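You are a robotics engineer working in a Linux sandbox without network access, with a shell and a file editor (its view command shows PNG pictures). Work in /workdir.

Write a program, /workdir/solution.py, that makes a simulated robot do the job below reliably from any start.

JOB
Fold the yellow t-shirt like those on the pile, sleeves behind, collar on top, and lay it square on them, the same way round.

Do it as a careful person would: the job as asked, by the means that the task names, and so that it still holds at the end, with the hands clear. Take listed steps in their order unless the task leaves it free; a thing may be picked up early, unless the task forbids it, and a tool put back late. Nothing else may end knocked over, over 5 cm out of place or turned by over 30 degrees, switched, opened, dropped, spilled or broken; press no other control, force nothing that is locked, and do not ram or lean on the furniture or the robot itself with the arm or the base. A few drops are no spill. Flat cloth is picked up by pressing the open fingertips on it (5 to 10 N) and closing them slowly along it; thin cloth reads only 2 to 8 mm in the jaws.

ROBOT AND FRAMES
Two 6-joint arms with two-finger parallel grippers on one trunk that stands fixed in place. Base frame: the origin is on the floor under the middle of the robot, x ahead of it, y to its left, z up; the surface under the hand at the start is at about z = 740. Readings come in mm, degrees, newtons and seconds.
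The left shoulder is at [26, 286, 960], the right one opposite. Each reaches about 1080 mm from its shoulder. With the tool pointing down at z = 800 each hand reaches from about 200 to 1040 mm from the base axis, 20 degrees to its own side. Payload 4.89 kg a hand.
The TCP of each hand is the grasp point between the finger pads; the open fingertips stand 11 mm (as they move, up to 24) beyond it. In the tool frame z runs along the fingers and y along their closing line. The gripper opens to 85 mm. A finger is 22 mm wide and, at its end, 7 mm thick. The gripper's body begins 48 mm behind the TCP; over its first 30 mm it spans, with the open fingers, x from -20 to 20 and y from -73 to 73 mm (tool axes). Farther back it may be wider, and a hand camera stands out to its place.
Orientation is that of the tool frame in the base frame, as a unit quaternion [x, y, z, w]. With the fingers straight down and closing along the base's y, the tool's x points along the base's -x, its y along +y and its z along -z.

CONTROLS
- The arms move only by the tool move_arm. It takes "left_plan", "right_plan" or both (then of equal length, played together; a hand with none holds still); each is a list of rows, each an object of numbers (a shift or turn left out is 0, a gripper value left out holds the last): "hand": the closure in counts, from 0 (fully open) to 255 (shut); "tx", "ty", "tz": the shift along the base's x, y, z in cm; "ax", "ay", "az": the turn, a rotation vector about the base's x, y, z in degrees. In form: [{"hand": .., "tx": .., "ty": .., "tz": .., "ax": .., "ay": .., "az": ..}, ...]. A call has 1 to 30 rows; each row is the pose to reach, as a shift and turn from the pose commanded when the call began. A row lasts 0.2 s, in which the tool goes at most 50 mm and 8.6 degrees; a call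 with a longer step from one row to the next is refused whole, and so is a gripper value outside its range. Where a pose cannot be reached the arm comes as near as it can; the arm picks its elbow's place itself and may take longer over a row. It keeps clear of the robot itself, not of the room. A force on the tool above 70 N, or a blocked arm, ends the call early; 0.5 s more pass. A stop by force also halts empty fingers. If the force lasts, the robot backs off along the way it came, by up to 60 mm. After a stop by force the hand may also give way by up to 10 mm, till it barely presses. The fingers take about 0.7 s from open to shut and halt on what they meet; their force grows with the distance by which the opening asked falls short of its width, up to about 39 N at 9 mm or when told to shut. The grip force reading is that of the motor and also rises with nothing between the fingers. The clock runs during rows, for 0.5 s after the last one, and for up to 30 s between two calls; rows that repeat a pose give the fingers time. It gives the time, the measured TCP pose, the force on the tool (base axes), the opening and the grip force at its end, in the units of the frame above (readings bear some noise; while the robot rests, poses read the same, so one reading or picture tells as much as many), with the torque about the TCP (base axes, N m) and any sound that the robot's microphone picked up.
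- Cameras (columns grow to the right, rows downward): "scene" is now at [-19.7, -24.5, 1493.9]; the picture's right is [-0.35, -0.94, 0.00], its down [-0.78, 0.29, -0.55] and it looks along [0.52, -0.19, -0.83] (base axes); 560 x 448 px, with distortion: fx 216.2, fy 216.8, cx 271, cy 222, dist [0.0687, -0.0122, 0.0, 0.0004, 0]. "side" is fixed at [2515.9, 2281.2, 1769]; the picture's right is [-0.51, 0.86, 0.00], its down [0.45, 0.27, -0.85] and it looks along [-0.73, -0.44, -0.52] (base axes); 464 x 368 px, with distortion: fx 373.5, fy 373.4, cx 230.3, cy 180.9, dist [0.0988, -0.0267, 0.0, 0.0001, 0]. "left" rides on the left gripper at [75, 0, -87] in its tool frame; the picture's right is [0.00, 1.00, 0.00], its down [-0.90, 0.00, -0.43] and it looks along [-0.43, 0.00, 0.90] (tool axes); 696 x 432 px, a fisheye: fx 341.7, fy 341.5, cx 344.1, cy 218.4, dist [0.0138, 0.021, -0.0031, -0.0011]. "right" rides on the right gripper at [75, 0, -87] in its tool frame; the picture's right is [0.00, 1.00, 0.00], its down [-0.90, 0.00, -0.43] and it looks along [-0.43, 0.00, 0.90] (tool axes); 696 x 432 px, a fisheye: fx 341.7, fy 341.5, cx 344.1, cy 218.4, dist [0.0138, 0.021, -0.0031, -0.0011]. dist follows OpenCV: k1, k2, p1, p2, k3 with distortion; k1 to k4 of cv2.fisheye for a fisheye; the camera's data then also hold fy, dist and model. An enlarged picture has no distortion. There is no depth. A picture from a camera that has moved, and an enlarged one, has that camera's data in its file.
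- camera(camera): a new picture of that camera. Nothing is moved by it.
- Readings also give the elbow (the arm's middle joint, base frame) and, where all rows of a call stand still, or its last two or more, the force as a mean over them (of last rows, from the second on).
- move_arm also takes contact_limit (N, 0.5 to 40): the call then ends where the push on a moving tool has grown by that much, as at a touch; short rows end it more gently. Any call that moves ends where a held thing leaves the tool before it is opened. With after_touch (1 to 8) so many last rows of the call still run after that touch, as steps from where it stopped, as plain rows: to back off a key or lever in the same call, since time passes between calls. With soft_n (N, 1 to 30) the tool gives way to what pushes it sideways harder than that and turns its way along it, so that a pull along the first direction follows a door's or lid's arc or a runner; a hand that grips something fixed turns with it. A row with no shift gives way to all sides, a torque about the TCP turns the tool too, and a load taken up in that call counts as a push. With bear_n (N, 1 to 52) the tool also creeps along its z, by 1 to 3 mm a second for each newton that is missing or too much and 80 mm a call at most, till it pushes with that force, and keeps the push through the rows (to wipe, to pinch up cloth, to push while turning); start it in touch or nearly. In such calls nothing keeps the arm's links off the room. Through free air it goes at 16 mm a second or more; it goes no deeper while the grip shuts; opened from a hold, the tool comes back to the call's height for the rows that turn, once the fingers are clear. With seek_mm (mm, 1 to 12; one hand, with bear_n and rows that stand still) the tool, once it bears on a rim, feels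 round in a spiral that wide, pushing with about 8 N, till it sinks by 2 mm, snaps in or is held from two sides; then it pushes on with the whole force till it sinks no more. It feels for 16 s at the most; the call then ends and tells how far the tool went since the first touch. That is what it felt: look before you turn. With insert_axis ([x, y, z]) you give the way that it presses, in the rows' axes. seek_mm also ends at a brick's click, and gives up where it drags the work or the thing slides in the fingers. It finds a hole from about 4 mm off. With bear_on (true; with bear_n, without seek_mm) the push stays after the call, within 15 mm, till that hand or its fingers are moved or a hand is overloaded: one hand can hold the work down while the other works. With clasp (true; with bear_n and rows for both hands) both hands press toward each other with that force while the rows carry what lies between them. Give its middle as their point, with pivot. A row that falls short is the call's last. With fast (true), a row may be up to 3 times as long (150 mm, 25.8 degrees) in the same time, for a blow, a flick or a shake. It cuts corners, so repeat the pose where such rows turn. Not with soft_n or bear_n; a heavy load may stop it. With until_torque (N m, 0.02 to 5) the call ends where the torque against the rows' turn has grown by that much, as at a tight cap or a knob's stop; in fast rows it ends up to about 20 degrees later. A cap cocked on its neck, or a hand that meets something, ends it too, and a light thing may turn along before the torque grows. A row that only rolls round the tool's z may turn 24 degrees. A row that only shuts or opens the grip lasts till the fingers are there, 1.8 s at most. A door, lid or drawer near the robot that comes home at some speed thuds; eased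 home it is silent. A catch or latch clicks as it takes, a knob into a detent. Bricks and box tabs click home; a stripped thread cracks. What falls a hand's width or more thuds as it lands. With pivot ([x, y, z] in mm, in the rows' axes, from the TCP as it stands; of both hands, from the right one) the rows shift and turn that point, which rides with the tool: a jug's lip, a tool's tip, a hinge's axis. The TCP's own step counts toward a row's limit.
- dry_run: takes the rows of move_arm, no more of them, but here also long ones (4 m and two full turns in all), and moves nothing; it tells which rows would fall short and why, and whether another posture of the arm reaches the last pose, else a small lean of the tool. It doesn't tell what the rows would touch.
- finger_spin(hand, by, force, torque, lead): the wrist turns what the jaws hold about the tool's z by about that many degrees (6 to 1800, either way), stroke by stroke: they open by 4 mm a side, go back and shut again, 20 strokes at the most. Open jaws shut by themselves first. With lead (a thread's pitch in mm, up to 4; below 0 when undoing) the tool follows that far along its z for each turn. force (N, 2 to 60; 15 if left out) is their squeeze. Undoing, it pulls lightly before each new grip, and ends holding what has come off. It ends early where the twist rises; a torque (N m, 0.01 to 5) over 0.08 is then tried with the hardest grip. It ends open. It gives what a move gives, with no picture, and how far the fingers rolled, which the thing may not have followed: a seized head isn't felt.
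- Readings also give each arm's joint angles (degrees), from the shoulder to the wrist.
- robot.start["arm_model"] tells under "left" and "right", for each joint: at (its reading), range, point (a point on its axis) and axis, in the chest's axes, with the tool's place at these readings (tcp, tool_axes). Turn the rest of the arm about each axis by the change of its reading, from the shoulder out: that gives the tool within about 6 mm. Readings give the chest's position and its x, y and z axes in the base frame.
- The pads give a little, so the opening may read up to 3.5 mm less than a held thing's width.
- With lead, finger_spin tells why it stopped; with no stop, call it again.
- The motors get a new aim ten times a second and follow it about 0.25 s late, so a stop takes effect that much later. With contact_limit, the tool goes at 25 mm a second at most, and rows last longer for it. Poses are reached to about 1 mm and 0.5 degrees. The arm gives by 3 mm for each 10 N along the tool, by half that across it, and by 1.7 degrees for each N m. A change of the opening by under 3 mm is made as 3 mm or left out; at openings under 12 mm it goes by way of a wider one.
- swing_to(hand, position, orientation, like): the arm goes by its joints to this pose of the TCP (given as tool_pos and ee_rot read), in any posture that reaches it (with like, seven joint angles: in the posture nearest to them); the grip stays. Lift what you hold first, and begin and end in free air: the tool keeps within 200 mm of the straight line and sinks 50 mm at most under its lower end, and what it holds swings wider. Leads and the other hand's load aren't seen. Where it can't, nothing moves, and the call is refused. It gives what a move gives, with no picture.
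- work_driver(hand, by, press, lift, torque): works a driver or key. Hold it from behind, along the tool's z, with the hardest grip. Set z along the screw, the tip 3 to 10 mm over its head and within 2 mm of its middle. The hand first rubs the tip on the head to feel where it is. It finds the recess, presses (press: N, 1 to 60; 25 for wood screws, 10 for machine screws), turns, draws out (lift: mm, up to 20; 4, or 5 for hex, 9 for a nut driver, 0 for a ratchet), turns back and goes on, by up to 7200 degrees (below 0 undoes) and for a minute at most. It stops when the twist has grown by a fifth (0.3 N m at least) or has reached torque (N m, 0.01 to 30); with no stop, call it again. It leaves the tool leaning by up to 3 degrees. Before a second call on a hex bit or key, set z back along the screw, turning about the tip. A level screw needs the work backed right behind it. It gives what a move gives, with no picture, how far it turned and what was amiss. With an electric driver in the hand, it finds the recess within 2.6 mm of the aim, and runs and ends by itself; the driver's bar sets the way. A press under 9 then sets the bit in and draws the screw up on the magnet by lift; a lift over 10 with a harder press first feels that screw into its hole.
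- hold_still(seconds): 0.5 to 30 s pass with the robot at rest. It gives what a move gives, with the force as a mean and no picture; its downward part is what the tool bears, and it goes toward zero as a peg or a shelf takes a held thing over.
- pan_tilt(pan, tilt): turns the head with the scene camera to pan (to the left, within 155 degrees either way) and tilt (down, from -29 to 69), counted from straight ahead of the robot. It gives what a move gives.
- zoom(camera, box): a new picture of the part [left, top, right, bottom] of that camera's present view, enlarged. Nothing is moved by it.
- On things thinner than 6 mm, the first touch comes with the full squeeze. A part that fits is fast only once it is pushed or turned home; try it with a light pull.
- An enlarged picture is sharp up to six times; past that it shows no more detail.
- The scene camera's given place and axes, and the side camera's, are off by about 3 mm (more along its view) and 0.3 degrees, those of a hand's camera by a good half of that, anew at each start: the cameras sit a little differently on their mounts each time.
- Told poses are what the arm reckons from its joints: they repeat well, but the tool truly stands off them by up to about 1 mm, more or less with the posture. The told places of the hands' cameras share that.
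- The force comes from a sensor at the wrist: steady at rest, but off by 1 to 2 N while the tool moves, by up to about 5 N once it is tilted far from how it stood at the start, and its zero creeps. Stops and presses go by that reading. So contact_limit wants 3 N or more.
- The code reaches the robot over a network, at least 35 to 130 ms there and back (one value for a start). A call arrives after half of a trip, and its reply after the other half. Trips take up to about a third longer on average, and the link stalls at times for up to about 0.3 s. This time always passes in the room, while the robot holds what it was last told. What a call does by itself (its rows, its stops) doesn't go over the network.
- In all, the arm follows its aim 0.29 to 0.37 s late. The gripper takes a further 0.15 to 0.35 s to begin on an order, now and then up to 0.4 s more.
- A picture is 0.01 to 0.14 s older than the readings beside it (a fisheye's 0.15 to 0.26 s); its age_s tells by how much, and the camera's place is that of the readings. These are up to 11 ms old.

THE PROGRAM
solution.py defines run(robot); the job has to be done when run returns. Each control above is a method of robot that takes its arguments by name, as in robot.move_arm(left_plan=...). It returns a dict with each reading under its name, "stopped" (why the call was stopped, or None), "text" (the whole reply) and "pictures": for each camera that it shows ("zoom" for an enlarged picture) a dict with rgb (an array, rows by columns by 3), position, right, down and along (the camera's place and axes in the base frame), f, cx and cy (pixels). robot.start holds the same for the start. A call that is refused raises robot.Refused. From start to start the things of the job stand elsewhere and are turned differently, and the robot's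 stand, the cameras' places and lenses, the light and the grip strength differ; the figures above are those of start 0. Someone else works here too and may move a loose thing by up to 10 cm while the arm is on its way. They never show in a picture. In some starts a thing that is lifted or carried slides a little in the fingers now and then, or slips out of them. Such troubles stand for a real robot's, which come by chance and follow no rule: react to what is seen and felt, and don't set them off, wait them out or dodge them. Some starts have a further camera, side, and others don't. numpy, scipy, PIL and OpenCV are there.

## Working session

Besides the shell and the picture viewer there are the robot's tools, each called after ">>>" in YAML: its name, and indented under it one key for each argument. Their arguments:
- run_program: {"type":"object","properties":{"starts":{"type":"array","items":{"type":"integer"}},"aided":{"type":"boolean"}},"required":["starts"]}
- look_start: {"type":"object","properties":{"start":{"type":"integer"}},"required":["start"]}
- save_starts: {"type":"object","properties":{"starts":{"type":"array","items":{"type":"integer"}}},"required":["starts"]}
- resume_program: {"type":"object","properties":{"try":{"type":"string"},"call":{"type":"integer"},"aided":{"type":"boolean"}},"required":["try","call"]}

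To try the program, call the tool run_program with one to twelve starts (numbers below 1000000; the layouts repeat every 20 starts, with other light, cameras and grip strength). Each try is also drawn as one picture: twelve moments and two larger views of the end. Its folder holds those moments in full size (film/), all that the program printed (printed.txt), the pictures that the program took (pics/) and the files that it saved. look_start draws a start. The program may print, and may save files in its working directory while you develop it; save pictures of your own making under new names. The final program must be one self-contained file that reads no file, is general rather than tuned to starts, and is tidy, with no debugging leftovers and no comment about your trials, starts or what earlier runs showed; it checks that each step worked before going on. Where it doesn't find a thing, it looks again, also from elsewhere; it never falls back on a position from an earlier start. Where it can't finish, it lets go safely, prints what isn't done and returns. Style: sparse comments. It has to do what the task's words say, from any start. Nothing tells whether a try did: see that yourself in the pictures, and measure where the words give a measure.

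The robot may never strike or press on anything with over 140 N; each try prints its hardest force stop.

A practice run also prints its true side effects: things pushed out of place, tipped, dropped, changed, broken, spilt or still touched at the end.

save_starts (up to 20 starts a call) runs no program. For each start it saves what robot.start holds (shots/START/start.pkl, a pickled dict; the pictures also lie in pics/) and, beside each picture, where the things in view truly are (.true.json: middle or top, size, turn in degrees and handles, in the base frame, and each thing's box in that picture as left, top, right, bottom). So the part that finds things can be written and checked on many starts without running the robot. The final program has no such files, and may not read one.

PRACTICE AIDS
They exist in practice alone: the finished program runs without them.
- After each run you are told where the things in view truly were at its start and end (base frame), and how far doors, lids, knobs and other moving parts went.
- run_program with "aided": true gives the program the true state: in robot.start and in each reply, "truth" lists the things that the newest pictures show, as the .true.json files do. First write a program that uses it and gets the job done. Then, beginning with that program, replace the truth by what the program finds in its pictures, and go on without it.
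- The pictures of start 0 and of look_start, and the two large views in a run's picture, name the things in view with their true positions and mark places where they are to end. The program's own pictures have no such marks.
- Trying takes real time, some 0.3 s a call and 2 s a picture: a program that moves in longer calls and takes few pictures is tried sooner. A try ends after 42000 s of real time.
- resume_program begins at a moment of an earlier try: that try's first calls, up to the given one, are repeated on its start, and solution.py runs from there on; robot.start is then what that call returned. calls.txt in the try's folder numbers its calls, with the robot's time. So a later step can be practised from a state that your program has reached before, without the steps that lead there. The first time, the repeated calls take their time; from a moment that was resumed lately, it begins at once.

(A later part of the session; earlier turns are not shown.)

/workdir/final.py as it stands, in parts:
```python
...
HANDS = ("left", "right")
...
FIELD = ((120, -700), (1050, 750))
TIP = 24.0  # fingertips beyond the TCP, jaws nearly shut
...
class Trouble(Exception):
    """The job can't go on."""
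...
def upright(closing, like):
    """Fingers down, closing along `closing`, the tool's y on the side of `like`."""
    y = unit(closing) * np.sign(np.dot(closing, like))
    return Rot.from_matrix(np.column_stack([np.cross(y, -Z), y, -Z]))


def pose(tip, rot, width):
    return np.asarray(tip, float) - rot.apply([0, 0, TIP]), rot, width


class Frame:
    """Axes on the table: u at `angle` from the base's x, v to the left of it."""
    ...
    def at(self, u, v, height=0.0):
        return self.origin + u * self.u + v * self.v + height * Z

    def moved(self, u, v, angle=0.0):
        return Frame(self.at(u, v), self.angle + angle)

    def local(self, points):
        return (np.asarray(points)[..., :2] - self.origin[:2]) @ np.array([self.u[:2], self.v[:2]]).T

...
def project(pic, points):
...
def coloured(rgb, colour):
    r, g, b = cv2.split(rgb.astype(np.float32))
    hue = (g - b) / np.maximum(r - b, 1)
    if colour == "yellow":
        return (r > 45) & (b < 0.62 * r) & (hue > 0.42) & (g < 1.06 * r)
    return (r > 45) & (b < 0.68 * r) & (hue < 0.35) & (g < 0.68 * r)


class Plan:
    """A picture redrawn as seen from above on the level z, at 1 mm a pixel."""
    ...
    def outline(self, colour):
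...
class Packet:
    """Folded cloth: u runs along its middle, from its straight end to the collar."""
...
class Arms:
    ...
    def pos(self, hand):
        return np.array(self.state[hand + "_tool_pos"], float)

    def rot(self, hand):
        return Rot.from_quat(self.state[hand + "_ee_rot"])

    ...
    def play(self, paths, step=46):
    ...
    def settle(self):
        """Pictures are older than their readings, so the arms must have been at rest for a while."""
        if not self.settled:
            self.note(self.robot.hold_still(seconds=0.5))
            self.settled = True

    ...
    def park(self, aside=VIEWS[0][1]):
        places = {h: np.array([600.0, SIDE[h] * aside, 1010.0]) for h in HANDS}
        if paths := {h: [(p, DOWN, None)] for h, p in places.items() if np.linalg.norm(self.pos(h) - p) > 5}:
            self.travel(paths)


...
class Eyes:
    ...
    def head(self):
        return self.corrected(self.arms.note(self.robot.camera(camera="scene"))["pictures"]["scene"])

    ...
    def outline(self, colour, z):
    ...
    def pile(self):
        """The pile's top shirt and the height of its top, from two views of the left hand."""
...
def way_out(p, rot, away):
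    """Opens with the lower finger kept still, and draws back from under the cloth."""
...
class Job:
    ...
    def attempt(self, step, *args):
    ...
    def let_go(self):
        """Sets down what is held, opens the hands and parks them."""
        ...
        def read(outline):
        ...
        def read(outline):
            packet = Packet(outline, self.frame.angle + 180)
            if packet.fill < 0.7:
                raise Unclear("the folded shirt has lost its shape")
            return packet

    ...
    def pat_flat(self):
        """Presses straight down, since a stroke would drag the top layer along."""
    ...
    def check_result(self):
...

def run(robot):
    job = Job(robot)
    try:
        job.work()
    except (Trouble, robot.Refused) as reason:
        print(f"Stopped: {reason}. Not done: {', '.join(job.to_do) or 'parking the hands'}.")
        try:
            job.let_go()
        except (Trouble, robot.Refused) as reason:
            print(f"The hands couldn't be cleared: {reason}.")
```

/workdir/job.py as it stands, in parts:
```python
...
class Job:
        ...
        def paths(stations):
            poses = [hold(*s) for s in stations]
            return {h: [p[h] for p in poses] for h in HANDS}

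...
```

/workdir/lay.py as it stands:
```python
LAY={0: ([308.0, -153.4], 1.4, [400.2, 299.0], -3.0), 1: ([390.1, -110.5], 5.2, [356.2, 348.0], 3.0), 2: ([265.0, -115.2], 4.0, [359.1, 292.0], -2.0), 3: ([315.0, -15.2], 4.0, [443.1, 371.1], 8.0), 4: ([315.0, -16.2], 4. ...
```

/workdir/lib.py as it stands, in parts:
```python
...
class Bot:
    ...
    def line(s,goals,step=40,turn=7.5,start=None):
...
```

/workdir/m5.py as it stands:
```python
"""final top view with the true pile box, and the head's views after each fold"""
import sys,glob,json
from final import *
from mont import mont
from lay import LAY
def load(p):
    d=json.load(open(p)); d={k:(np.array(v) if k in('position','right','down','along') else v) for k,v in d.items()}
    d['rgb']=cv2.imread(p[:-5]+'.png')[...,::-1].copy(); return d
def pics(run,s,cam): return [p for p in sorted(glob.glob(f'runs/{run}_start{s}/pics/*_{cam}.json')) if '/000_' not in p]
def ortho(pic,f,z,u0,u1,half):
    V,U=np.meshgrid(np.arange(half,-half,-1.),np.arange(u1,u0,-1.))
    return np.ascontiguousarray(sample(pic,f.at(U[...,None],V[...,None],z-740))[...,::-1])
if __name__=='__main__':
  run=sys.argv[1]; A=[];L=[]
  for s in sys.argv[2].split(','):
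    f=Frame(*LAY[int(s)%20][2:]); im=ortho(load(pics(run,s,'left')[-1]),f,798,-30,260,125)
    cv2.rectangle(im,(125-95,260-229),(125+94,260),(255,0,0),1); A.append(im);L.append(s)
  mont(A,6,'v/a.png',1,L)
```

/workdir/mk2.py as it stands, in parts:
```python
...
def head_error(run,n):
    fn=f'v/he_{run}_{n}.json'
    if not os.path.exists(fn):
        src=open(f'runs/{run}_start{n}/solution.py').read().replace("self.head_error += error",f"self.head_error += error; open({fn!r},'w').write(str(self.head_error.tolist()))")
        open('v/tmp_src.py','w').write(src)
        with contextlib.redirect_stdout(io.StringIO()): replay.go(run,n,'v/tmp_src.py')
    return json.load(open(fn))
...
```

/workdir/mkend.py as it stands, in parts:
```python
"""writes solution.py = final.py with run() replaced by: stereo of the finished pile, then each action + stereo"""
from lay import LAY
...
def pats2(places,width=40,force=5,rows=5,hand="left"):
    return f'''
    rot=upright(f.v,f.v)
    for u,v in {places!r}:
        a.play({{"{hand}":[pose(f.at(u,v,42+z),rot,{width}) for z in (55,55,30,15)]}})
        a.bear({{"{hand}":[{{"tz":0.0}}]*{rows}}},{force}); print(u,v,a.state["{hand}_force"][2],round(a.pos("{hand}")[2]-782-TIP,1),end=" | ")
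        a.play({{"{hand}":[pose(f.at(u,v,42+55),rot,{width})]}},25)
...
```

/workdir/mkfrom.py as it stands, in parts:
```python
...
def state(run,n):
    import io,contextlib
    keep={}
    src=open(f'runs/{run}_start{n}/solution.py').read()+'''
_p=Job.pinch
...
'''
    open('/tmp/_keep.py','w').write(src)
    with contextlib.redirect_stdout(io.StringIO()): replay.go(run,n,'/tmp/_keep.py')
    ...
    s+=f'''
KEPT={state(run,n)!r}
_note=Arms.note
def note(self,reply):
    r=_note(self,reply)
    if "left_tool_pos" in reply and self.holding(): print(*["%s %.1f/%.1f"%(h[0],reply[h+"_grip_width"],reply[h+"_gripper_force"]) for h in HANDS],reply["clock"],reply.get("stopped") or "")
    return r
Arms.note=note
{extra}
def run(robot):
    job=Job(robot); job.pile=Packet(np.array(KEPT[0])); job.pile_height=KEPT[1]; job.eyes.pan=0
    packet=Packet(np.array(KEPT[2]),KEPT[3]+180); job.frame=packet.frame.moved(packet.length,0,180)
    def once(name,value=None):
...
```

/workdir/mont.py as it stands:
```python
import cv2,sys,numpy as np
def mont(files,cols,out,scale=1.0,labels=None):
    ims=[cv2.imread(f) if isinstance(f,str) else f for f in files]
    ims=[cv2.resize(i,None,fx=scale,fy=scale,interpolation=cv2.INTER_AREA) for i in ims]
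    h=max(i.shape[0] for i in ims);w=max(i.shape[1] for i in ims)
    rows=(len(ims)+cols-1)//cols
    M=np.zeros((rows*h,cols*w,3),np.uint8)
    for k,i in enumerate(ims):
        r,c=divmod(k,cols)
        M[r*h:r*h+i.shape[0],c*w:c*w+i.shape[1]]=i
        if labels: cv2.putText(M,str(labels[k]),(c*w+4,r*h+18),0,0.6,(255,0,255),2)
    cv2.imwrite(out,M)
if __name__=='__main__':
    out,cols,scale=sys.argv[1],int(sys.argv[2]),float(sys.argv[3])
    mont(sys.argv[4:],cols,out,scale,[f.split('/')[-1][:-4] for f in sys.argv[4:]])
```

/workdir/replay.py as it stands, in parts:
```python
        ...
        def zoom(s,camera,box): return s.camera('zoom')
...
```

View /workdir/v/b.png

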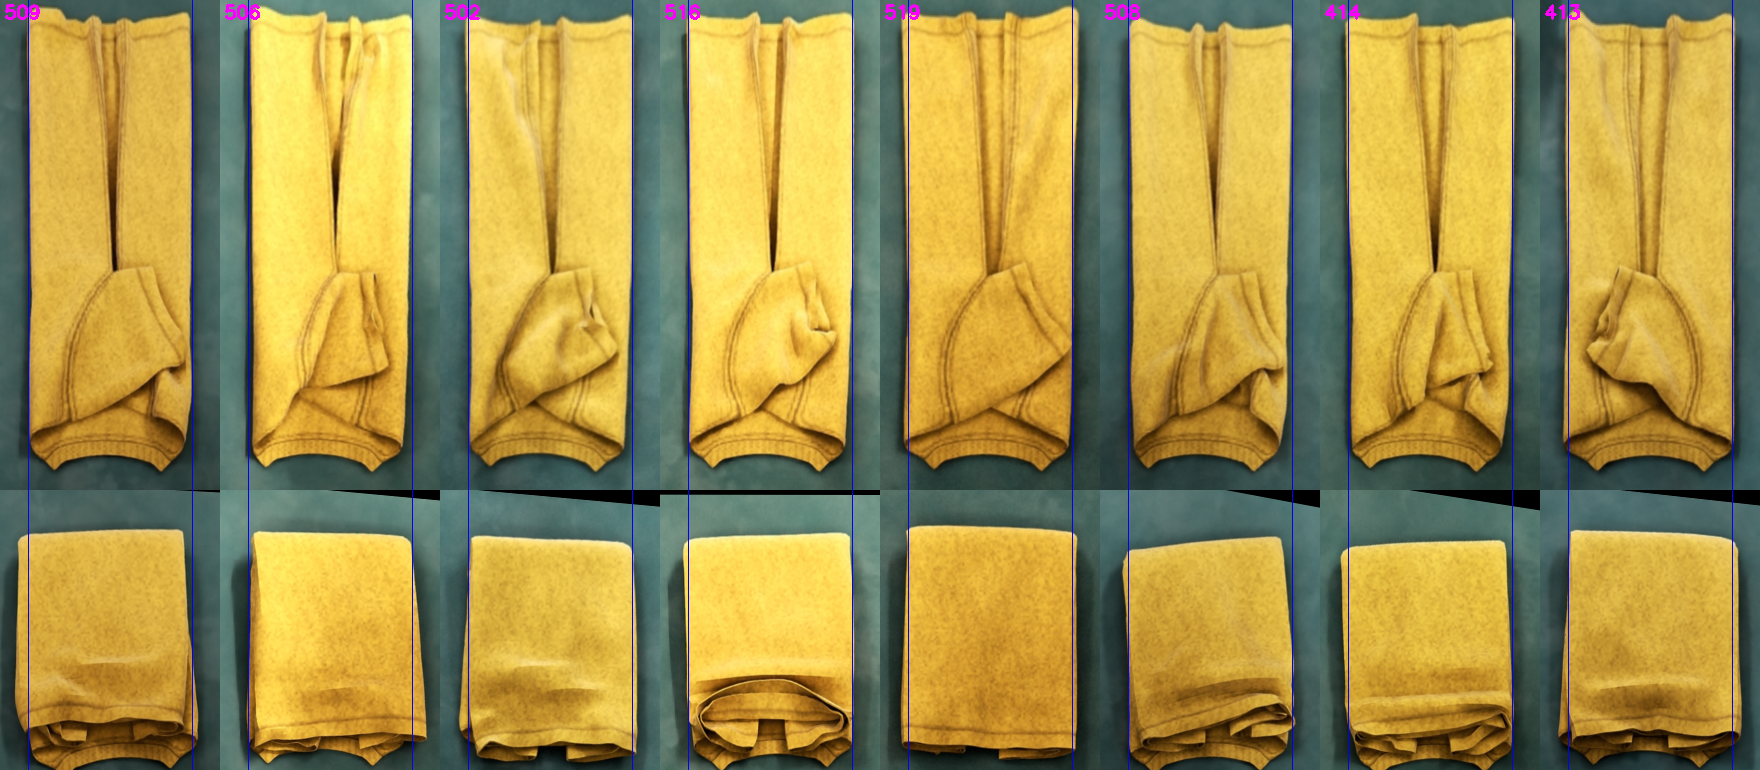

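```bash
cd /workdir && cat replay.py; sed -n 62,104p runs/063_start509/calls.txt | tr '\n' ';'; echo; sed -n 66,112p runs/063_start506/calls.txt | tr '\n' ';'; ls runs/063_start509/pics | grep png | tr '\n' ' '
```

```text
"""replays a try's own pictures, in order, to its own program (ideal arms) and logs what it derived"""
import sys,glob,json,pickle,importlib.util,numpy as np,cv2,io,contextlib
from scipy.spatial.transform import Rotation as Rot
from m5 import load,ortho
from lay import LAY
def go(run,n,src=None):
    d=f'runs/{run}_start{n}'
    sp=importlib.util.spec_from_file_location('S',src or d+'/solution.py'); M=importlib.util.module_from_spec(sp); sp.loader.exec_module(M)
    out={'off':[]}
    class Robot:
        class Refused(Exception): pass
        def __init__(s):
            s.start=pickle.load(open(f'shots/{int(n)%20}/start.pkl','rb')); s.st={k:v for k,v in s.start.items() if k!='pictures'}
            s.P={c:[p for p in sorted(glob.glob(f'{d}/pics/*_{c}.json')) if '/000_' not in p] for c in('scene','zoom','left','right')}
        def reply(s,**k): return dict(s.st,stopped=None,text='',**k)
        def pan_tilt(s,**k): return s.reply()
        def hold_still(s,**k): return s.reply()
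        def dry_run(s,**k): return {'text':'every row is in reach'}
        def move_arm(s,bear_n=None,**k):
            assert len({len(v) for v in k.values()})==1
            for key,rows in k.items():
                h=key[:-5]; p0=np.array(s.st[h+'_tool_pos']); r0=Rot.from_quat(s.st[h+'_ee_rot']); pp,rp=p0,r0
                assert 1<=len(rows)<=30
                for r in rows:
                    p=p0+10*np.array([r.get(a,0) for a in('tx','ty','tz')]); q=Rot.from_rotvec([r.get(a,0) for a in('ax','ay','az')],degrees=True)*r0
                    assert np.linalg.norm(p-pp)<=50 and np.degrees((q*rp.inv()).magnitude())<=8.6; pp,rp=p,q
                    if 'hand' in r: s.st[h+'_grip_width']=max(4,85*(1-r['hand']/255))
                s.st[h+'_tool_pos']=list(p); s.st[h+'_ee_rot']=list(q.as_quat())
            return s.reply()
        def camera(s,camera):
            if not s.P[camera]: raise s.Refused('no more pictures')
            return s.reply(pictures={camera:load(s.P[camera].pop(0))})
        def zoom(s,camera,box): return s.camera('zoom')
    ROOM={0:(30,0),1:(60,0),4:(0,15),8:(0,15),10:(45,15),11:(60,0),12:(15,0),13:(105,0),18:(0,30)}
    r=Robot()
    # which side went first: the left hand is at the hem (far) for the left side
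    hov=load(r.P['right'][-4]) if len(r.P['right'])>=4 else None
    room=ROOM.get(int(n)%20,(0,0))
    if hov is not None: room=(0,room[1]) if hov['position'][0]>LAY[int(n)%20][0][0]+260 else (max(room[0],15),0)
    M.Job.room_needed=lambda s,side:room[side>0]
    def wrap(o,name,fn):
        old=getattr(o,name)
        def new(*a,**k): v=old(*a,**k); fn(v,*a); return v
        setattr(o,name,new)
    wrap(M,'hanging_skew',lambda v,*a:out.update(skew=round(v,1)))
    wrap(M.Eyes,'edge_offset',lambda v,*a:out['off'].append(int(v)))
    wrap(M.Job,'check_side',lambda v,*a:out.setdefault('side',[]).append(int(v)))
    wrap(M.Job,'find_packet',lambda v,*a:out.update(pk=(int(v.length),int(v.width),round(float(v.fill),2))))
    wrap(M.Plan,'strays',lambda v,*a:v and out.setdefault('stray',[]).append(v))
    pf=M.Frame(*LAY[int(n)%20][2:])
    wrap(M.Job,'measure_pile',lambda v,j:out.update(pile=(*[int(x) for x in pf.local(j.pile.middle)-[114.5,0]],round(float(j.pile.frame.angle-pf.angle),1),int(j.pile_height))))
    with contextlib.redirect_stdout(io.StringIO()) as f: M.run(r)
    im=ortho(load([p for p in sorted(glob.glob(f'{d}/pics/*_left.json'))][-1]),pf,798,-30,260,150)
    m=M.coloured(im[...,::-1],'yellow'); V=np.arange(150,-150,-1); U=np.arange(260,-30,-1)
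    if m.sum()>20000:
        out['mid']=[int((V[m[260-u]].max()+V[m[260-u]].min())/2) for u in(30,110,190)]
        out['w']=[int(np.ptp(V[m[260-u]])) for u in(30,110,190)]; out['v']=(int(V[m.any(0)].min()),int(V[m.any(0)].max())); out['u']=(int(U[m.any(1)].min()),int(U[m.any(1)].max()))
    t=f.getvalue()
    print(n,str(out).replace("'",'').replace(', ',',').replace('np.float64',''),'' if t.startswith('The shirt') else t[:90].replace('\n',' '))
if __name__=='__main__':
    for n in sys.argv[2].split(','): go(sys.argv[1],n,sys.argv[3] if len(sys.argv)>3 else None)
62 64.3 s move_arm;63 66.5 s move_arm;64 66.5 s camera;65 66.9 s zoom;66 67.0 s dry_run;67 70.3 s move_arm;68 70.3 s camera;69 71.8 s hold_still;70 71.8 s camera;71 71.9 s camera;72 73.2 s move_arm;73 74.6 s move_arm;74 76.7 s move_arm;75 76.8 s dry_run;76 81.5 s move_arm;77 81.5 s dry_run;78 84.4 s move_arm;79 84.4 s dry_run;80 87.8 s move_arm;81 87.8 s camera;82 88.2 s zoom;83 88.3 s camera;84 88.8 s zoom;85 90.3 s move_arm;86 91.4 s hold_still;87 91.4 s camera;88 93.0 s move_arm;89 94.0 s hold_still;90 94.1 s camera;91 95.3 s move_arm;92 95.4 s camera;93 95.8 s zoom;94 95.9 s dry_run;95 99.2 s move_arm;96 99.2 s camera;97 100.6 s hold_still;98 100.7 s camera;99 100.7 s camera;100 102.1 s move_arm;101 103.4 s move_arm;102 105.5 s move_arm;103 108.5 s move_arm;104 109.5 s hold_still;
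66 74.4 s move_arm;67 77.1 s move_arm;68 77.2 s camera;69 77.7 s zoom;70 77.8 s dry_run;71 81.2 s move_arm;72 81.2 s camera;73 82.7 s hold_still;74 82.7 s camera;75 82.8 s camera;76 84.2 s move_arm;77 85.6 s move_arm;78 87.8 s move_arm;79 87.9 s dry_run;80 92.7 s move_arm;81 92.8 s dry_run;82 95.6 s move_arm;83 95.7 s dry_run;84 99.1 s move_arm;85 99.2 s camera;86 99.6 s zoom;87 99.7 s camera;88 100.1 s zoom;89 101.9 s move_arm;90 103.0 s hold_still;91 103.1 s camera;92 104.8 s move_arm;93 105.8 s hold_still;94 105.9 s camera;95 107.5 s move_arm;96 107.6 s camera;97 108.0 s zoom;98 108.1 s dry_run;99 111.6 s move_arm;100 111.7 s camera;101 113.0 s hold_still;102 113.1 s camera;103 113.2 s camera;104 114.6 s move_arm;105 116.0 s move_arm;106 118.1 s move_arm;107 121.1 s move_arm;108 122.2 s hold_still;109 122.3 s camera;110 122.5 s dry_run;111 122.6 s dry_run;112 122.7 s dry_run;000_left.png 000_right.png 000_scene.png 000_side.png 004_scene.png 005_zoom.png 008_left.png 009_scene.png 011_scene.png 012_zoom.png 015_left.png 019_left.png 021_scene.png 022_zoom.png 027_scene.png 029_right.png 030_left.png 042_scene.png 043_zoom.png 044_scene.png 045_zoom.png 048_scene.png 050_left.png 051_right.png 063_scene.png 064_zoom.png 070_scene.png 071_zoom.png 074_scene.png 076_left.png 077_right.png 089_scene.png 090_zoom.png 091_scene.png 092_zoom.png 095_left.png 099_left.png 101_scene.png 102_zoom.png 105_scene.png 107_left.png 108_right.png 115_scene.png 129_left.png 161_left.png 
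```

```bash
cd /workdir && cat > mkcross.py <<'EOF'
"""solution.py = a source file, going on from before the cross fold of an earlier try"""
import numpy as np,replay,io,contextlib,builtins
def state(run,n):
    src=open(f'runs/{run}_start{n}/solution.py').read()+'''
def _keep(self):
    import builtins
    builtins.KEPT=(self.pile.outline.tolist(),float(self.pile_height),self.frame.origin[:2].tolist(),float(self.frame.angle),self.eyes.head_error.tolist()); raise Trouble("kept")
Job.fold_across=_keep
'''
    open('/tmp/_keep.py','w').write(src)
    with contextlib.redirect_stdout(io.StringIO()): replay.go(run,n,'/tmp/_keep.py')
    return builtins.KEPT
PEEK='''
def peek(job,tag):
    a=job.arms; a.settle(); p=job.eyes.head(); f=job.frame
    col,row=project(p,[f.at(u,v,z) for u in (-30,470) for v in (-130,130) for z in (0,120)])
    job.eyes.robot.zoom(camera="scene",box=[int(col.min()),max(0,int(row.min())),int(col.max()),min(448,int(row.max()))])
    print(tag,*[(h[0],f.local(a.pos(h)+a.rot(h).apply([0,0,TIP])).round(1).tolist(),a.state[h+"_grip_width"],a.state[h+"_gripper_force"],a.state[h+"_force"]) for h in HANDS])
_haul=Job.haul_or_undo
def haul(self,paths,rows):
    n=len(paths["left"]); peek(self,"pinched")
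    for i,j in ((0,7),(7,14),(14,n)):
        _haul(self,{h:p[i:j] for h,p in paths.items()},rows-i); peek(self,"row %d"%j)
Job.haul_or_undo=haul
'''
def make(run,n,extra='',src='final.py',rest=False):
    s=open(src).read(); s=s[:s.index('def run(robot):')]
    s+=f'''
KEPT={state(run,n)!r}
{extra}
def run(robot):
    job=Job(robot); job.pile=Packet(np.array(KEPT[0])); job.pile_height=KEPT[1]; job.eyes.pan=0
    job.frame=Frame(KEPT[2],KEPT[3]); job.eyes.head_error=np.array(KEPT[4])
    try:
        job.attempt(job.fold_across)
        if {rest}: job.attempt(job.stack); job.arms.park(); job.pat_flat(); job.check_result(); job.arms.park()
    except Trouble as e: print("Stopped",e); job.let_go()
'''
    open('solution.py','w').write(s)
EOF
python3 -c "
import mkcross
mkcross.make('063','509',mkcross.PEEK)
" && python3 -c "import solution; print(solution.KEPT[1:])"
```

```text
(40.90007067026477, [422.23472459610605, -17.16474868902205], 2.347653830734288, [1.116007229032446, -5.31032175907378, -2.3681563201721474])
```

>>> resume_program:
  try: "063_start509"
  call: 63

```text
start 509: the program ran to its end; ended at 95 s after 33 calls; force stops 0; side effects: none; picture: runs/066_start509/film.png
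truly, at the start (base frame, mm): yellow t-shirt middle [634.0, 0.0, 742.0], its own corners (two of the hem, then the upper outer ends) [[853.0, 182.0, 742.0], [877.0, -150.0, 742.0], [537.0, -260.0, 743.0], [502.0, 243.0, 743.0]], the middle of its top edge [432.0, -15.0, 742.0], 100% lying open; jar clip middle [538.0, -414.0, 760.0], turned -84.0 degrees; jam jar middle [693.0, -409.0, 773.0], turned -90.0 degrees; jam jar middle [614.0, -452.0, 773.0], turned -90.0 degrees; folded t-shirt middle [623.0, 394.0, 771.0], turned -88.0 degrees; folded t-shirt middle [634.0, 399.0, 750.0], turned -90.0 degrees; jar clip middle [459.0, -462.0, 760.0], turned -97.0 degrees; jam jar middle [693.0, -495.0, 773.0], turned -90.0 degrees; jar clip middle [538.0, -510.0, 760.0], turned -94.0 degrees; jam jar middle [614.0, -538.0, 773.0], turned -90.0 degrees; jar clip middle [459.0, -558.0, 760.0], turned -87.0 degrees; jam jar middle [693.0, -581.0, 773.0], turned -90.0 degrees; jar clip middle [538.0, -606.0, 760.0], turned -81.0 degrees
truly, at the end (base frame, mm): yellow t-shirt middle [540.0, -8.0, 753.0], its own corners (two of the hem, then the upper outer ends) [[422.0, 12.0, 744.0], [447.0, -60.0, 746.0], [517.0, 51.0, 751.0], [518.0, -83.0, 750.0]], the middle of its top edge [433.0, -20.0, 742.0], 25% lying open; folded t-shirt middle [623.0, 394.0, 771.0], turned -88.0 degrees; jam jar middle [693.0, -409.0, 773.0], turned -90.0 degrees; jam jar middle [614.0, -452.0, 773.0], turned -90.0 degrees; jar clip middle [538.0, -414.0, 760.0], turned -84.0 degrees; folded t-shirt middle [634.0, 399.0, 750.0], turned -90.0 degrees; jam jar middle [693.0, -495.0, 773.0], turned -90.0 degrees; jar clip middle [538.0, -510.0, 760.0], turned -94.0 degrees; jar clip middle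 [459.0, -462.0, 760.0], turned -97.0 degrees; jam jar middle [614.0, -538.0, 773.0], turned -90.0 degrees; jam jar middle [693.0, -581.0, 773.0], turned -90.0 degrees; jar clip middle [459.0, -558.0, 760.0], turned -87.0 degrees; jar clip middle [538.0, -606.0, 760.0], turned -81.0 degrees; washing basket middle [940.0, 365.0, 777.0], turned -88.0 degrees
pinched ('l', [416.2, 60.4], 5.6, 4.0, [1.4, -0.5, 6.5]) ('r', [420.6, -61.3], 3.2, 11.7, [0.2, -0.6, 7.4])
row 7 ('l', [280.7, 63.7], 4.0, 37.7, [0.0, -1.2, -0.1]) ('r', [281.6, -62.2], 3.2, 11.6, [-0.9, 0.7, -0.6])
row 14 ('l', [149.1, 62.5], 3.5, 37.5, [0.5, -2.5, -1.2]) ('r', [148.1, -63.6], 3.2, 11.3, [-0.3, 1.8, -0.8])
row 20 ('l', [36.5, 62.3], 3.5, 38.1, [0.6, -3.4, -0.9]) ('r', [32.0, -61.9], 3.2, 10.8, [-0.6, 2.9, -1.1])
```

```bash
cd /workdir && cat > w7.py <<'EOF'
"""all zooms of a resumed cross fold in the strip's frame"""
from m5 import *
rows=[]
for run,s in [a.split(':') for a in sys.argv[1:]]:
    Zs=[load(p) for p in pics(run,s,'zoom')]
    o=Plan(Zs[0],745,*FIELD).outline('yellow'); st=Packet(o,180+LAY[int(s)%20][1]); g=st.frame.moved(st.length,0,180)
    A=[]
    for z in Zs:
        a=ortho(z,g,749,-30,480,130)
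        for x in (130-82,130+82): cv2.line(a,(x,0),(x,2000),(255,0,0),1)
        A.append(a)
    rows.append(np.hstack(A))
w=max(r.shape[1] for r in rows)
cv2.imwrite('v/b.png',np.vstack([np.pad(r,((0,0),(0,w-r.shape[1]),(0,0))) for r in rows]))
EOF
python3 w7.py 066:509
```

```text
(no output)
```

View /workdir/v/b.png

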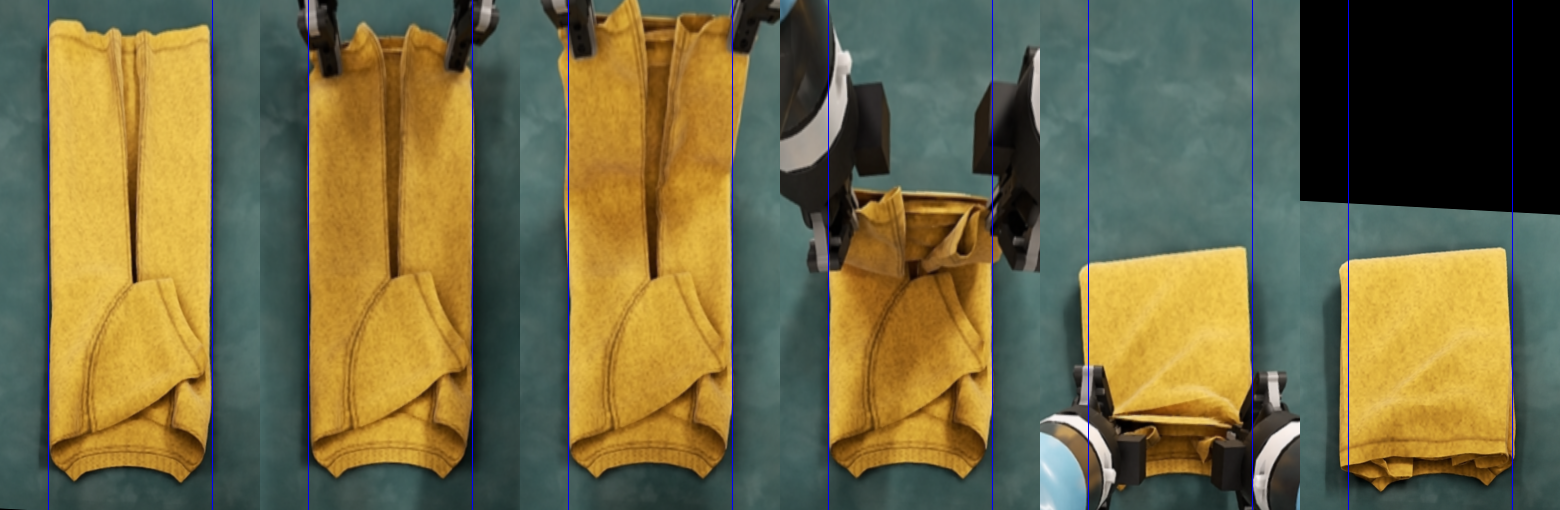

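```bash
cd /workdir && cat >> mkcross.py <<'EOF'
PEEK2=PEEK[:PEEK.index('_haul=')]+'''
def release(self,hands,away):
    arms=self.arms; peek(self,"held")
    back={h:way_out(arms.pos(h),arms.rot(h),away) for h in hands}
    arms.play({h:p[:2] for h,p in back.items()}); peek(self,"open")
    arms.play({h:p[2:5] for h,p in back.items()}); peek(self,"back")
    arms.play({h:p[5:] for h,p in back.items()})
Job.release=release
'''
EOF
python3 -c "
import mkcross
mkcross.make('063','509',mkcross.PEEK2)
"
```

```text
(no output)
```

>>> resume_program:
  try: "063_start509"
  call: 63

```text
start 509: the program ran to its end; ended at 94 s after 29 calls; force stops 0; side effects: none; picture: runs/067_start509/film.png
truly, at the start (base frame, mm): yellow t-shirt middle [634.0, 0.0, 742.0], its own corners (two of the hem, then the upper outer ends) [[853.0, 182.0, 742.0], [877.0, -150.0, 742.0], [537.0, -260.0, 743.0], [502.0, 243.0, 743.0]], the middle of its top edge [432.0, -15.0, 742.0], 100% lying open; jar clip middle [538.0, -414.0, 760.0], turned -84.0 degrees; jam jar middle [693.0, -409.0, 773.0], turned -90.0 degrees; jam jar middle [614.0, -452.0, 773.0], turned -90.0 degrees; folded t-shirt middle [623.0, 394.0, 771.0], turned -88.0 degrees; folded t-shirt middle [634.0, 399.0, 750.0], turned -90.0 degrees; jar clip middle [459.0, -462.0, 760.0], turned -97.0 degrees; jam jar middle [693.0, -495.0, 773.0], turned -90.0 degrees; jar clip middle [538.0, -510.0, 760.0], turned -94.0 degrees; jam jar middle [614.0, -538.0, 773.0], turned -90.0 degrees; jar clip middle [459.0, -558.0, 760.0], turned -87.0 degrees; jam jar middle [693.0, -581.0, 773.0], turned -90.0 degrees; jar clip middle [538.0, -606.0, 760.0], turned -81.0 degrees
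truly, at the end (base frame, mm): yellow t-shirt middle [537.0, -9.0, 753.0], its own corners (two of the hem, then the upper outer ends) [[424.0, 7.0, 745.0], [433.0, -46.0, 744.0], [513.0, 51.0, 751.0], [511.0, -84.0, 751.0]], the middle of its top edge [427.0, -19.0, 742.0], 25% lying open; folded t-shirt middle [623.0, 394.0, 771.0], turned -88.0 degrees; jam jar middle [693.0, -409.0, 773.0], turned -90.0 degrees; jam jar middle [614.0, -452.0, 773.0], turned -90.0 degrees; jar clip middle [538.0, -414.0, 760.0], turned -84.0 degrees; folded t-shirt middle [634.0, 399.0, 750.0], turned -90.0 degrees; jam jar middle [693.0, -495.0, 773.0], turned -90.0 degrees; jar clip middle [538.0, -510.0, 760.0], turned -94.0 degrees; jar clip middle [459.0, -462.0, 760.0], turned -97.0 degrees; jam jar middle [614.0, -538.0, 773.0], turned -90.0 degrees; jam jar middle [693.0, -581.0, 773.0], turned -90.0 degrees; jar clip middle [459.0, -558.0, 760.0], turned -87.0 degrees; jar clip middle [538.0, -606.0, 760.0], turned -81.0 degrees; washing basket middle [940.0, 365.0, 777.0], turned -88.0 degrees
held ('l', [34.1, 63.0], 4.0, 13.0, [0.6, -3.7, -0.8]) ('r', [30.9, -63.6], 2.9, 10.4, [-0.7, 3.2, -0.8])
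open ('l', [41.2, 63.2], 28.0, 0.0, [0.2, -3.0, -1.9]) ('r', [38.2, -62.9], 28.0, 0.2, [-1.2, 3.0, -1.8])
back ('l', [15.1, 63.0], 28.0, 0.1, [0.8, -3.4, -2.4]) ('r', [12.4, -63.8], 28.0, 0.0, [-1.3, 2.9, -1.9])
```

```bash
cd /workdir && python3 -c "
import mkcross
mkcross.make('063','506',mkcross.PEEK2)
"
```

```text
(no output)
```

>>> resume_program:
  try: "063_start506"
  call: 67

```text
start 506: the program ran to its end; ended at 106 s after 29 calls; force stops 0; side effects: none; picture: runs/068_start506/film.png
truly, at the start (base frame, mm): yellow t-shirt middle [487.0, 15.0, 742.0], its own corners (two of the hem, then the upper outer ends) [[707.0, 196.0, 742.0], [729.0, -137.0, 742.0], [389.0, -245.0, 743.0], [356.0, 259.0, 743.0]], the middle of its top edge [285.0, 2.0, 742.0], 100% lying open; jam jar middle [543.0, -359.0, 773.0], turned -90.0 degrees; washing basket middle [790.0, 415.0, 777.0], turned -88.0 degrees; folded t-shirt middle [484.0, 438.0, 771.0], turned -94.0 degrees; jam jar middle [543.0, -445.0, 773.0], turned -90.0 degrees; jam jar middle [464.0, -402.0, 773.0], turned -90.0 degrees; folded t-shirt middle [494.0, 437.0, 750.0], turned -97.0 degrees; jar clip middle [388.0, -364.0, 760.0], turned -84.0 degrees; jam jar middle [464.0, -488.0, 773.0], turned -90.0 degrees; jam jar middle [543.0, -531.0, 773.0], turned -90.0 degrees; jar clip middle [388.0, -460.0, 760.0], turned -94.0 degrees
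truly, at the end (base frame, mm): yellow t-shirt middle [385.0, 0.0, 753.0], its own corners (two of the hem, then the upper outer ends) [[276.0, 3.0, 745.0], [278.0, -32.0, 746.0], [357.0, 63.0, 756.0], [350.0, -53.0, 751.0]], the middle of its top edge [276.0, -4.0, 742.0], 23% lying open; jam jar middle [543.0, -359.0, 773.0], turned -90.0 degrees; jam jar middle [543.0, -445.0, 773.0], turned -90.0 degrees; jam jar middle [464.0, -402.0, 773.0], turned -90.0 degrees; folded t-shirt middle [484.0, 438.0, 771.0], turned -94.0 degrees; folded t-shirt middle [494.0, 437.0, 750.0], turned -97.0 degrees; jam jar middle [464.0, -488.0, 773.0], turned -90.0 degrees; jam jar middle [543.0, -531.0, 773.0], turned -90.0 degrees; washing basket middle [790.0, 415.0, 777.0], turned -88.0 degrees; jar clip middle [388.0, -364.0, 760.0], turned -84.0 degrees; jar clip middle [388.0, -460.0, 760.0], turned -94.0 degrees; jar clip middle [309.0, -412.0, 760.0], turned -97.0 degrees; jar clip middle [388.0, -556.0, 760.0], turned -81.0 degrees; jar clip middle [309.0, -508.0, 760.0], turned -87.0 degrees
held ('l', [30.9, 62.0], 3.6, 30.9, [-0.3, -0.4, 2.3]) ('r', [32.4, -62.4], 4.0, 6.6, [0.9, 0.2, 3.2])
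open ('l', [37.9, 62.0], 28.4, 0.1, [-0.8, 0.7, -0.1]) ('r', [39.5, -61.6], 28.0, 0.1, [0.1, -0.4, 2.2])
back ('l', [12.1, 62.6], 28.4, 0.0, [-0.6, 0.5, 1.1]) ('r', [13.9, -62.7], 28.0, 0.2, [0.8, 0.2, 1.5])
```

```bash
cd /workdir && cp final.py solution.py && python3 w7.py 067:509 068:506
```

```text
(no output)
```

View /workdir/v/b.png

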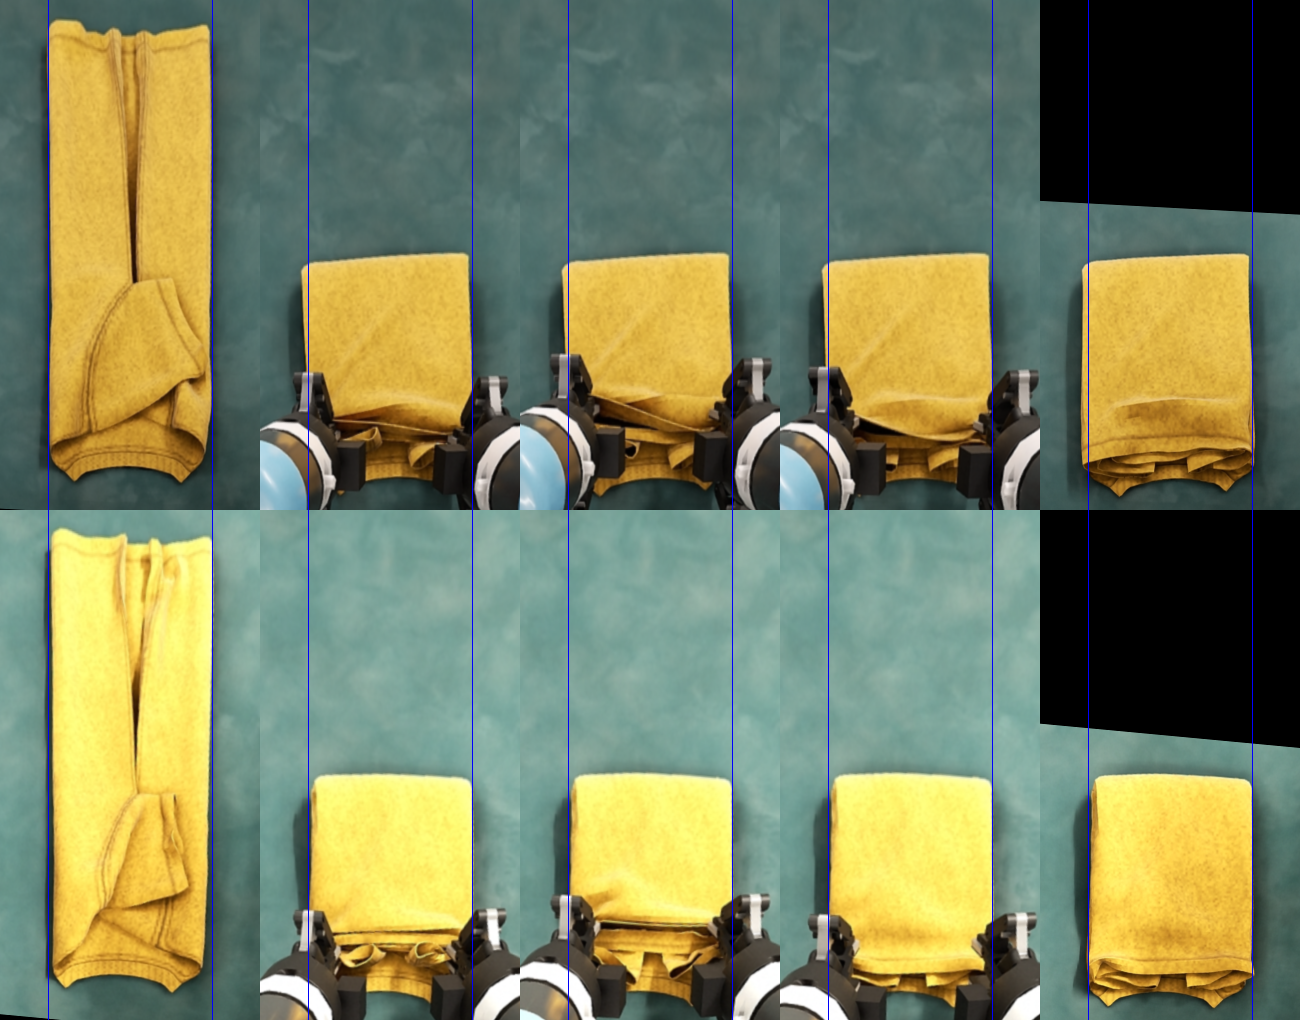

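```bash
cd /workdir && cat > m13.py <<'EOF'
"""hem offset after the cross fold (+ = left) and the step by which the lower layer shows at the end"""
from m5 import *
import os
def zooms(run,s):
    ok=[]
    for z in map(load,pics(run,s,'zoom')):
        try: o=Plan(z,745,*FIELD).outline('yellow'); ok.append((z,o,cv2.contourArea(o.astype('f4')),np.ptp(o,axis=0)))
        except Unclear: pass
    return ok
def edges(uv,x): v=uv[np.abs(uv[:,0]-x)<4,1]; return np.array([v.max(),v.min()])
def table(run,s):
    ok=zooms(run,s)
    z,o,_,_=[x for x in ok if x[3][1]<330 and x[3][0]>400][-1]
    st=Packet(o,180+LAY[int(s)%20][1]); g=st.frame.moved(st.length,0,180); a=g.local(o)
    z=[x for x in ok if x[3][0]<300 and x[2]>30000][-1][0]
    b=g.local(Plan(z,754,*FIELD).outline('yellow'))
    d=(edges(b,65)-edges(a,65))*[1,-1]
    k=(np.abs(b[:,1])<65)&(b[:,0]>150); sl=np.degrees(np.polyfit(b[k,1],b[k,0],1)[0])
    return d,edges(b,190).mean(),sl
def steps(run,s):
    pf=Frame(*LAY[int(s)%20][2:]); im=ortho(load(pics(run,s,'left')[-1]),pf,796,-30,260,150); m=coloured(im[...,::-1],'yellow')
    m=cv2.morphologyEx(m.astype('u1'),cv2.MORPH_OPEN,np.ones((3,3))); n,l,st,_=cv2.connectedComponentsWithStats(m); m=l==1+np.argmax(st[1:,4])
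    V=np.arange(150,-150,-1); out=[]
    for sg in (1,-1):
        e={u:(sg*V[m[260-u]]).max() for u in range(90,215) if m[260-u].any()}
        top=max(u for u in range(150,250) if (m[260-u]&(sg*V>np.median(list(e.values()))-28)).any())
        out.append(max(0,max(e[u]-e[u+12] for u in range(100,min(202,top-30)))))
    return out
if __name__=='__main__':
  R=[]
  for run in sys.argv[1:]:
    for d in sorted(glob.glob(f'runs/{run}_start*')):
        s=d.split('start')[1]
        try: ex,mid,sl=table(run,s)
        except Exception as e: print(s,'?',repr(e)[:50]); continue
        try: l,r=steps(run,s)
        except Exception: print(run,s,'table excess L/R',ex.round().astype(int),'fold mid %.0f slant %.1f'%(mid,sl)); continue
        R.append((ex[0]-ex[1],mid,sl,l-r)); print(run,s,'table excess L/R',ex.round().astype(int),'fold mid %.0f slant %.1f'%(mid,sl),'| end step L/R',l,r)
  if len(R)>5: print(np.corrcoef(np.array(R).T).round(2), np.std(R,axis=0).round(1))
EOF
python3 m13.py 043 044 055 059 063 066 067 068
```

```text
043 220 table excess L/R [3 4] fold mid 6 slant -4.0 | end step L/R 4 5
043 223 table excess L/R [6 2] fold mid -0 slant 0.3 | end step L/R 4 12
043 224 table excess L/R [8 3] fold mid 12 slant -7.7 | end step L/R 13 1
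043 225 table excess L/R [3 0] fold mid 6 slant 1.0 | end step L/R 4 2
043 226 table excess L/R [4 2] fold mid 2 slant -1.0 | end step L/R 1 1
043 227 table excess L/R [3 3] fold mid 1 slant -0.9 | end step L/R 3 4
043 231 table excess L/R [3 0] fold mid -1 slant -0.5 | end step L/R 12 8
043 232 table excess L/R [3 1] fold mid 5 slant -2.9 | end step L/R 3 3
043 233 table excess L/R [8 5] fold mid 0 slant 2.6 | end step L/R 2 4
043 234 table excess L/R [ 3 16] fold mid -3 slant -0.6 | end step L/R 1 5
043 236 table excess L/R [ 5 16] fold mid -2 slant -0.4 | end step L/R 0 2
043 239 table excess L/R [11  9] fold mid 11 slant -2.8 | end step L/R 13 3
044 221 table excess L/R [-1  1] fold mid -8 slant 4.8 | end step L/R 5 4
044 222 table excess L/R [10  3] fold mid -3 slant -0.5 | end step L/R 3 2
044 228 table excess L/R [5 0] fold mid 1 slant -0.5 | end step L/R 9 3
044 229 table excess L/R [6 2] fold mid 10 slant -3.4 | end step L/R 4 6
044 230 table excess L/R [2 2] fold mid -5 slant 0.5 | end step L/R 4 2
044 235 table excess L/R [4 2] fold mid 4 slant -3.0 | end step L/R 3 4
044 237 table excess L/R [5 4] fold mid 3 slant -1.5 | end step L/R 1 2
044 238 table excess L/R [2 1] fold mid 1 slant -1.6 | end step L/R 4 2
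044 303 table excess L/R [9 2] fold mid 3 slant 0.1 | end step L/R 3 4
044 306 table excess L/R [4 3] fold mid 4 slant -4.1 | end step L/R 6 4
044 307 table excess L/R [5 0] fold mid 5 slant -2.4 | end step L/R 8 5
044 311 table excess L/R [ 5 -1] fold mid 9 slant -4.7 | end step L/R 10 2
055 401 table excess L/R [0 3] fold mid -4 slant -0.6 | end step L/R 8 5
055 402 table excess L/R [7 7] fold mid 7 slant -2.5 | end step L/R 6 4
055 403 table excess L/R [0 2] fold mid 6 slant -3.9 | end step L/R 8 4
055 406 table excess L/R [4 2] fold mid -2 slant 1.4 | end step L/R 4 0
055 408 table excess L/R [ 3 -2] fold mid 11 slant -8.1 | end step L/R 10 3
055 409 table excess L/R [6 4] fold mid 4 slant -1.2 | end step L/R 4 3
055 410 table excess L/R [2 0] fold mid 0 slant -0.2 | end step L/R 2 2
055 411 table excess L/R [2 4] fold mid -0 slant -2.1 | end step L/R 6 5
055 413 table excess L/R [2 6] fold mid -3 slant 2.3 | end step L/R 0 11
055 415 table excess L/R [3 4] fold mid 3 slant -2.3 | end step L/R 11 27
055 417 table excess L/R [1 7] fold mid 11 slant -2.4 | end step L/R 4 1
055 418 table excess L/R [ 4 -3] fold mid 3 slant -0.5 | end step L/R 2 2
059 400 table excess L/R [2 4] fold mid 10 slant -5.6 | end step L/R 0 4
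059 404 table excess L/R [6 6] fold mid -0 slant -1.7 | end step L/R 3 1
059 405 table excess L/R [12  3] fold mid 8 slant -2.3 | end step L/R 7 2
059 407 table excess L/R [12  1] fold mid 7 slant -1.7 | end step L/R 9 4
059 412 table excess L/R [4 0] fold mid -2 slant 1.2 | end step L/R 8 3
059 414 table excess L/R [5 3] fold mid 7 slant -2.0 | end step L/R 10 0
059 416 table excess L/R [10  4] fold mid 10 slant -2.5 | end step L/R 12 2
059 419 table excess L/R [2 2] fold mid 5 slant -3.8 | end step L/R 6 1
059 435 table excess L/R [3 2] fold mid 2 slant -1.0 | end step L/R 9 2
059 455 table excess L/R [4 2] fold mid 9 slant -3.3 | end step L/R 5 3
059 475 table excess L/R [6 1] fold mid 9 slant -0.8 | end step L/R 9 1
059 495 table excess L/R [7 5] fold mid 8 slant -4.2 | end step L/R 3 4
063 501 table excess L/R [12  1] fold mid 1 slant 1.6 | end step L/R 2 5
063 502 table excess L/R [ 8 10] fold mid -1 slant 2.7 | end step L/R 6 10
063 504 table excess L/R [1 0] fold mid 5 slant -3.3 | end step L/R 8 6
063 506 table excess L/R [ 4 18] fold mid -2 slant 1.1 | end step L/R 3 6
063 508 table excess L/R [3 3] fold mid 7 slant -5.4 | end step L/R 7 3
063 509 table excess L/R [13  4] fold mid 9 slant -1.5 | end step L/R 26 5
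063 511 table excess L/R [3 1] fold mid 4 slant -3.6 | end step L/R 5 7
063 513 table excess L/R [ 3 11] fold mid 5 slant -2.4 | end step L/R 7 12
063 515 table excess L/R [5 3] fold mid 4 slant -2.0 | end step L/R 4 2
063 516 table excess L/R [3 5] fold mid 4 slant -1.7 | end step L/R 12 3
063 518 table excess L/R [6 0] fold mid 6 slant -2.1 | end step L/R 5 1
063 519 table excess L/R [2 5] fold mid -1 slant 1.9 | end step L/R 3 4
066 509 table excess L/R [9 1] fold mid 7 slant -5.3
067 509 table excess L/R [7 3] fold mid 5 slant -2.8
068 506 table excess L/R [4 6] fold mid -1 slant 0.9
[[ 1.    0.35 -0.13  0.4 ]
 [ 0.35  1.   -0.76  0.42]
 [-0.13 -0.76  1.   -0.29]
 [ 0.4   0.42 -0.29  1.  ]] [4.9 4.6 2.4 5.5]
```

```bash
cd /workdir && cat >> mkend.py <<'EOF'
def tuck(u,v0,v1,h=1,width=30,hand="left"):
    return f'''
    rot=upright(f.u,f.u*(1 if "{hand}"=="left" else -1))
    a.play({{"{hand}":[pose(f.at({u},{v0},42+z),rot,{width}) for z in (70,70,20,{h},{h})]}})
    a.play({{"{hand}":[pose(f.at({u},{v1},42+{h}),rot,{width})]*2}},5); print(a.state["{hand}_force"])
    a.play({{"{hand}":[pose(f.at({u},v,42+z),rot,{width}) for v,z in (({v0},{h}+3),({v0},70))]}},20)
'''
EOF
python3 -c "
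import mkend
mkend.make(509,mkend.tuck(155,122,92),mkend.tuck(105,120,92),mkend.pats2([(150,55),(105,55)]))
"
```

```text
(no output)
```

>>> resume_program:
  try: "063_start509"
  call: 145

```text
start 509: the program ran to its end; ended at 230 s after 59 calls; force stops 0; side effects: none; picture: runs/069_start509/film.png
truly, at the start (base frame, mm): yellow t-shirt middle [634.0, 0.0, 742.0], its own corners (two of the hem, then the upper outer ends) [[853.0, 182.0, 742.0], [877.0, -150.0, 742.0], [537.0, -260.0, 743.0], [502.0, 243.0, 743.0]], the middle of its top edge [432.0, -15.0, 742.0], 100% lying open; jar clip middle [538.0, -414.0, 760.0], turned -84.0 degrees; jam jar middle [693.0, -409.0, 773.0], turned -90.0 degrees; jam jar middle [614.0, -452.0, 773.0], turned -90.0 degrees; folded t-shirt middle [623.0, 394.0, 771.0], turned -88.0 degrees; folded t-shirt middle [634.0, 399.0, 750.0], turned -90.0 degrees; jar clip middle [459.0, -462.0, 760.0], turned -97.0 degrees; jam jar middle [693.0, -495.0, 773.0], turned -90.0 degrees; jar clip middle [538.0, -510.0, 760.0], turned -94.0 degrees; jam jar middle [614.0, -538.0, 773.0], turned -90.0 degrees; jar clip middle [459.0, -558.0, 760.0], turned -87.0 degrees; jam jar middle [693.0, -581.0, 773.0], turned -90.0 degrees; jar clip middle [538.0, -606.0, 760.0], turned -81.0 degrees
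truly, at the end (base frame, mm): yellow t-shirt middle [617.0, 389.0, 794.0], its own corners (two of the hem, then the upper outer ends) [[691.0, 452.0, 785.0], [690.0, 344.0, 788.0], [669.0, 442.0, 796.0], [673.0, 324.0, 798.0]], the middle of its top edge [743.0, 376.0, 777.0], 29% lying open; folded t-shirt middle [623.0, 394.0, 771.0], turned -88.0 degrees; jam jar middle [693.0, -409.0, 773.0], turned -90.0 degrees; jam jar middle [614.0, -452.0, 773.0], turned -90.0 degrees; jar clip middle [538.0, -414.0, 760.0], turned -84.0 degrees; folded t-shirt middle [634.0, 399.0, 750.0], turned -90.0 degrees; jam jar middle [693.0, -495.0, 773.0], turned -90.0 degrees; jar clip middle [538.0, -510.0, 760.0], turned -94.0 degrees; jar clip middle [459.0, -462.0, 760.0], turned -97.0 degrees; jam jar middle [614.0, -538.0, 773.0], turned -90.0 degrees; jam jar middle [693.0, -581.0, 773.0], turned -90.0 degrees; jar clip middle [459.0, -558.0, 760.0], turned -87.0 degrees; jar clip middle [538.0, -606.0, 760.0], turned -81.0 degrees; washing basket middle [940.0, 365.0, 777.0], turned -88.0 degrees
[-0.2, 0.4, 0.1]
[0.0, 0.1, 0.0]
150 55 3.0 7.4 | 105 55 2.4 9.6 |
```

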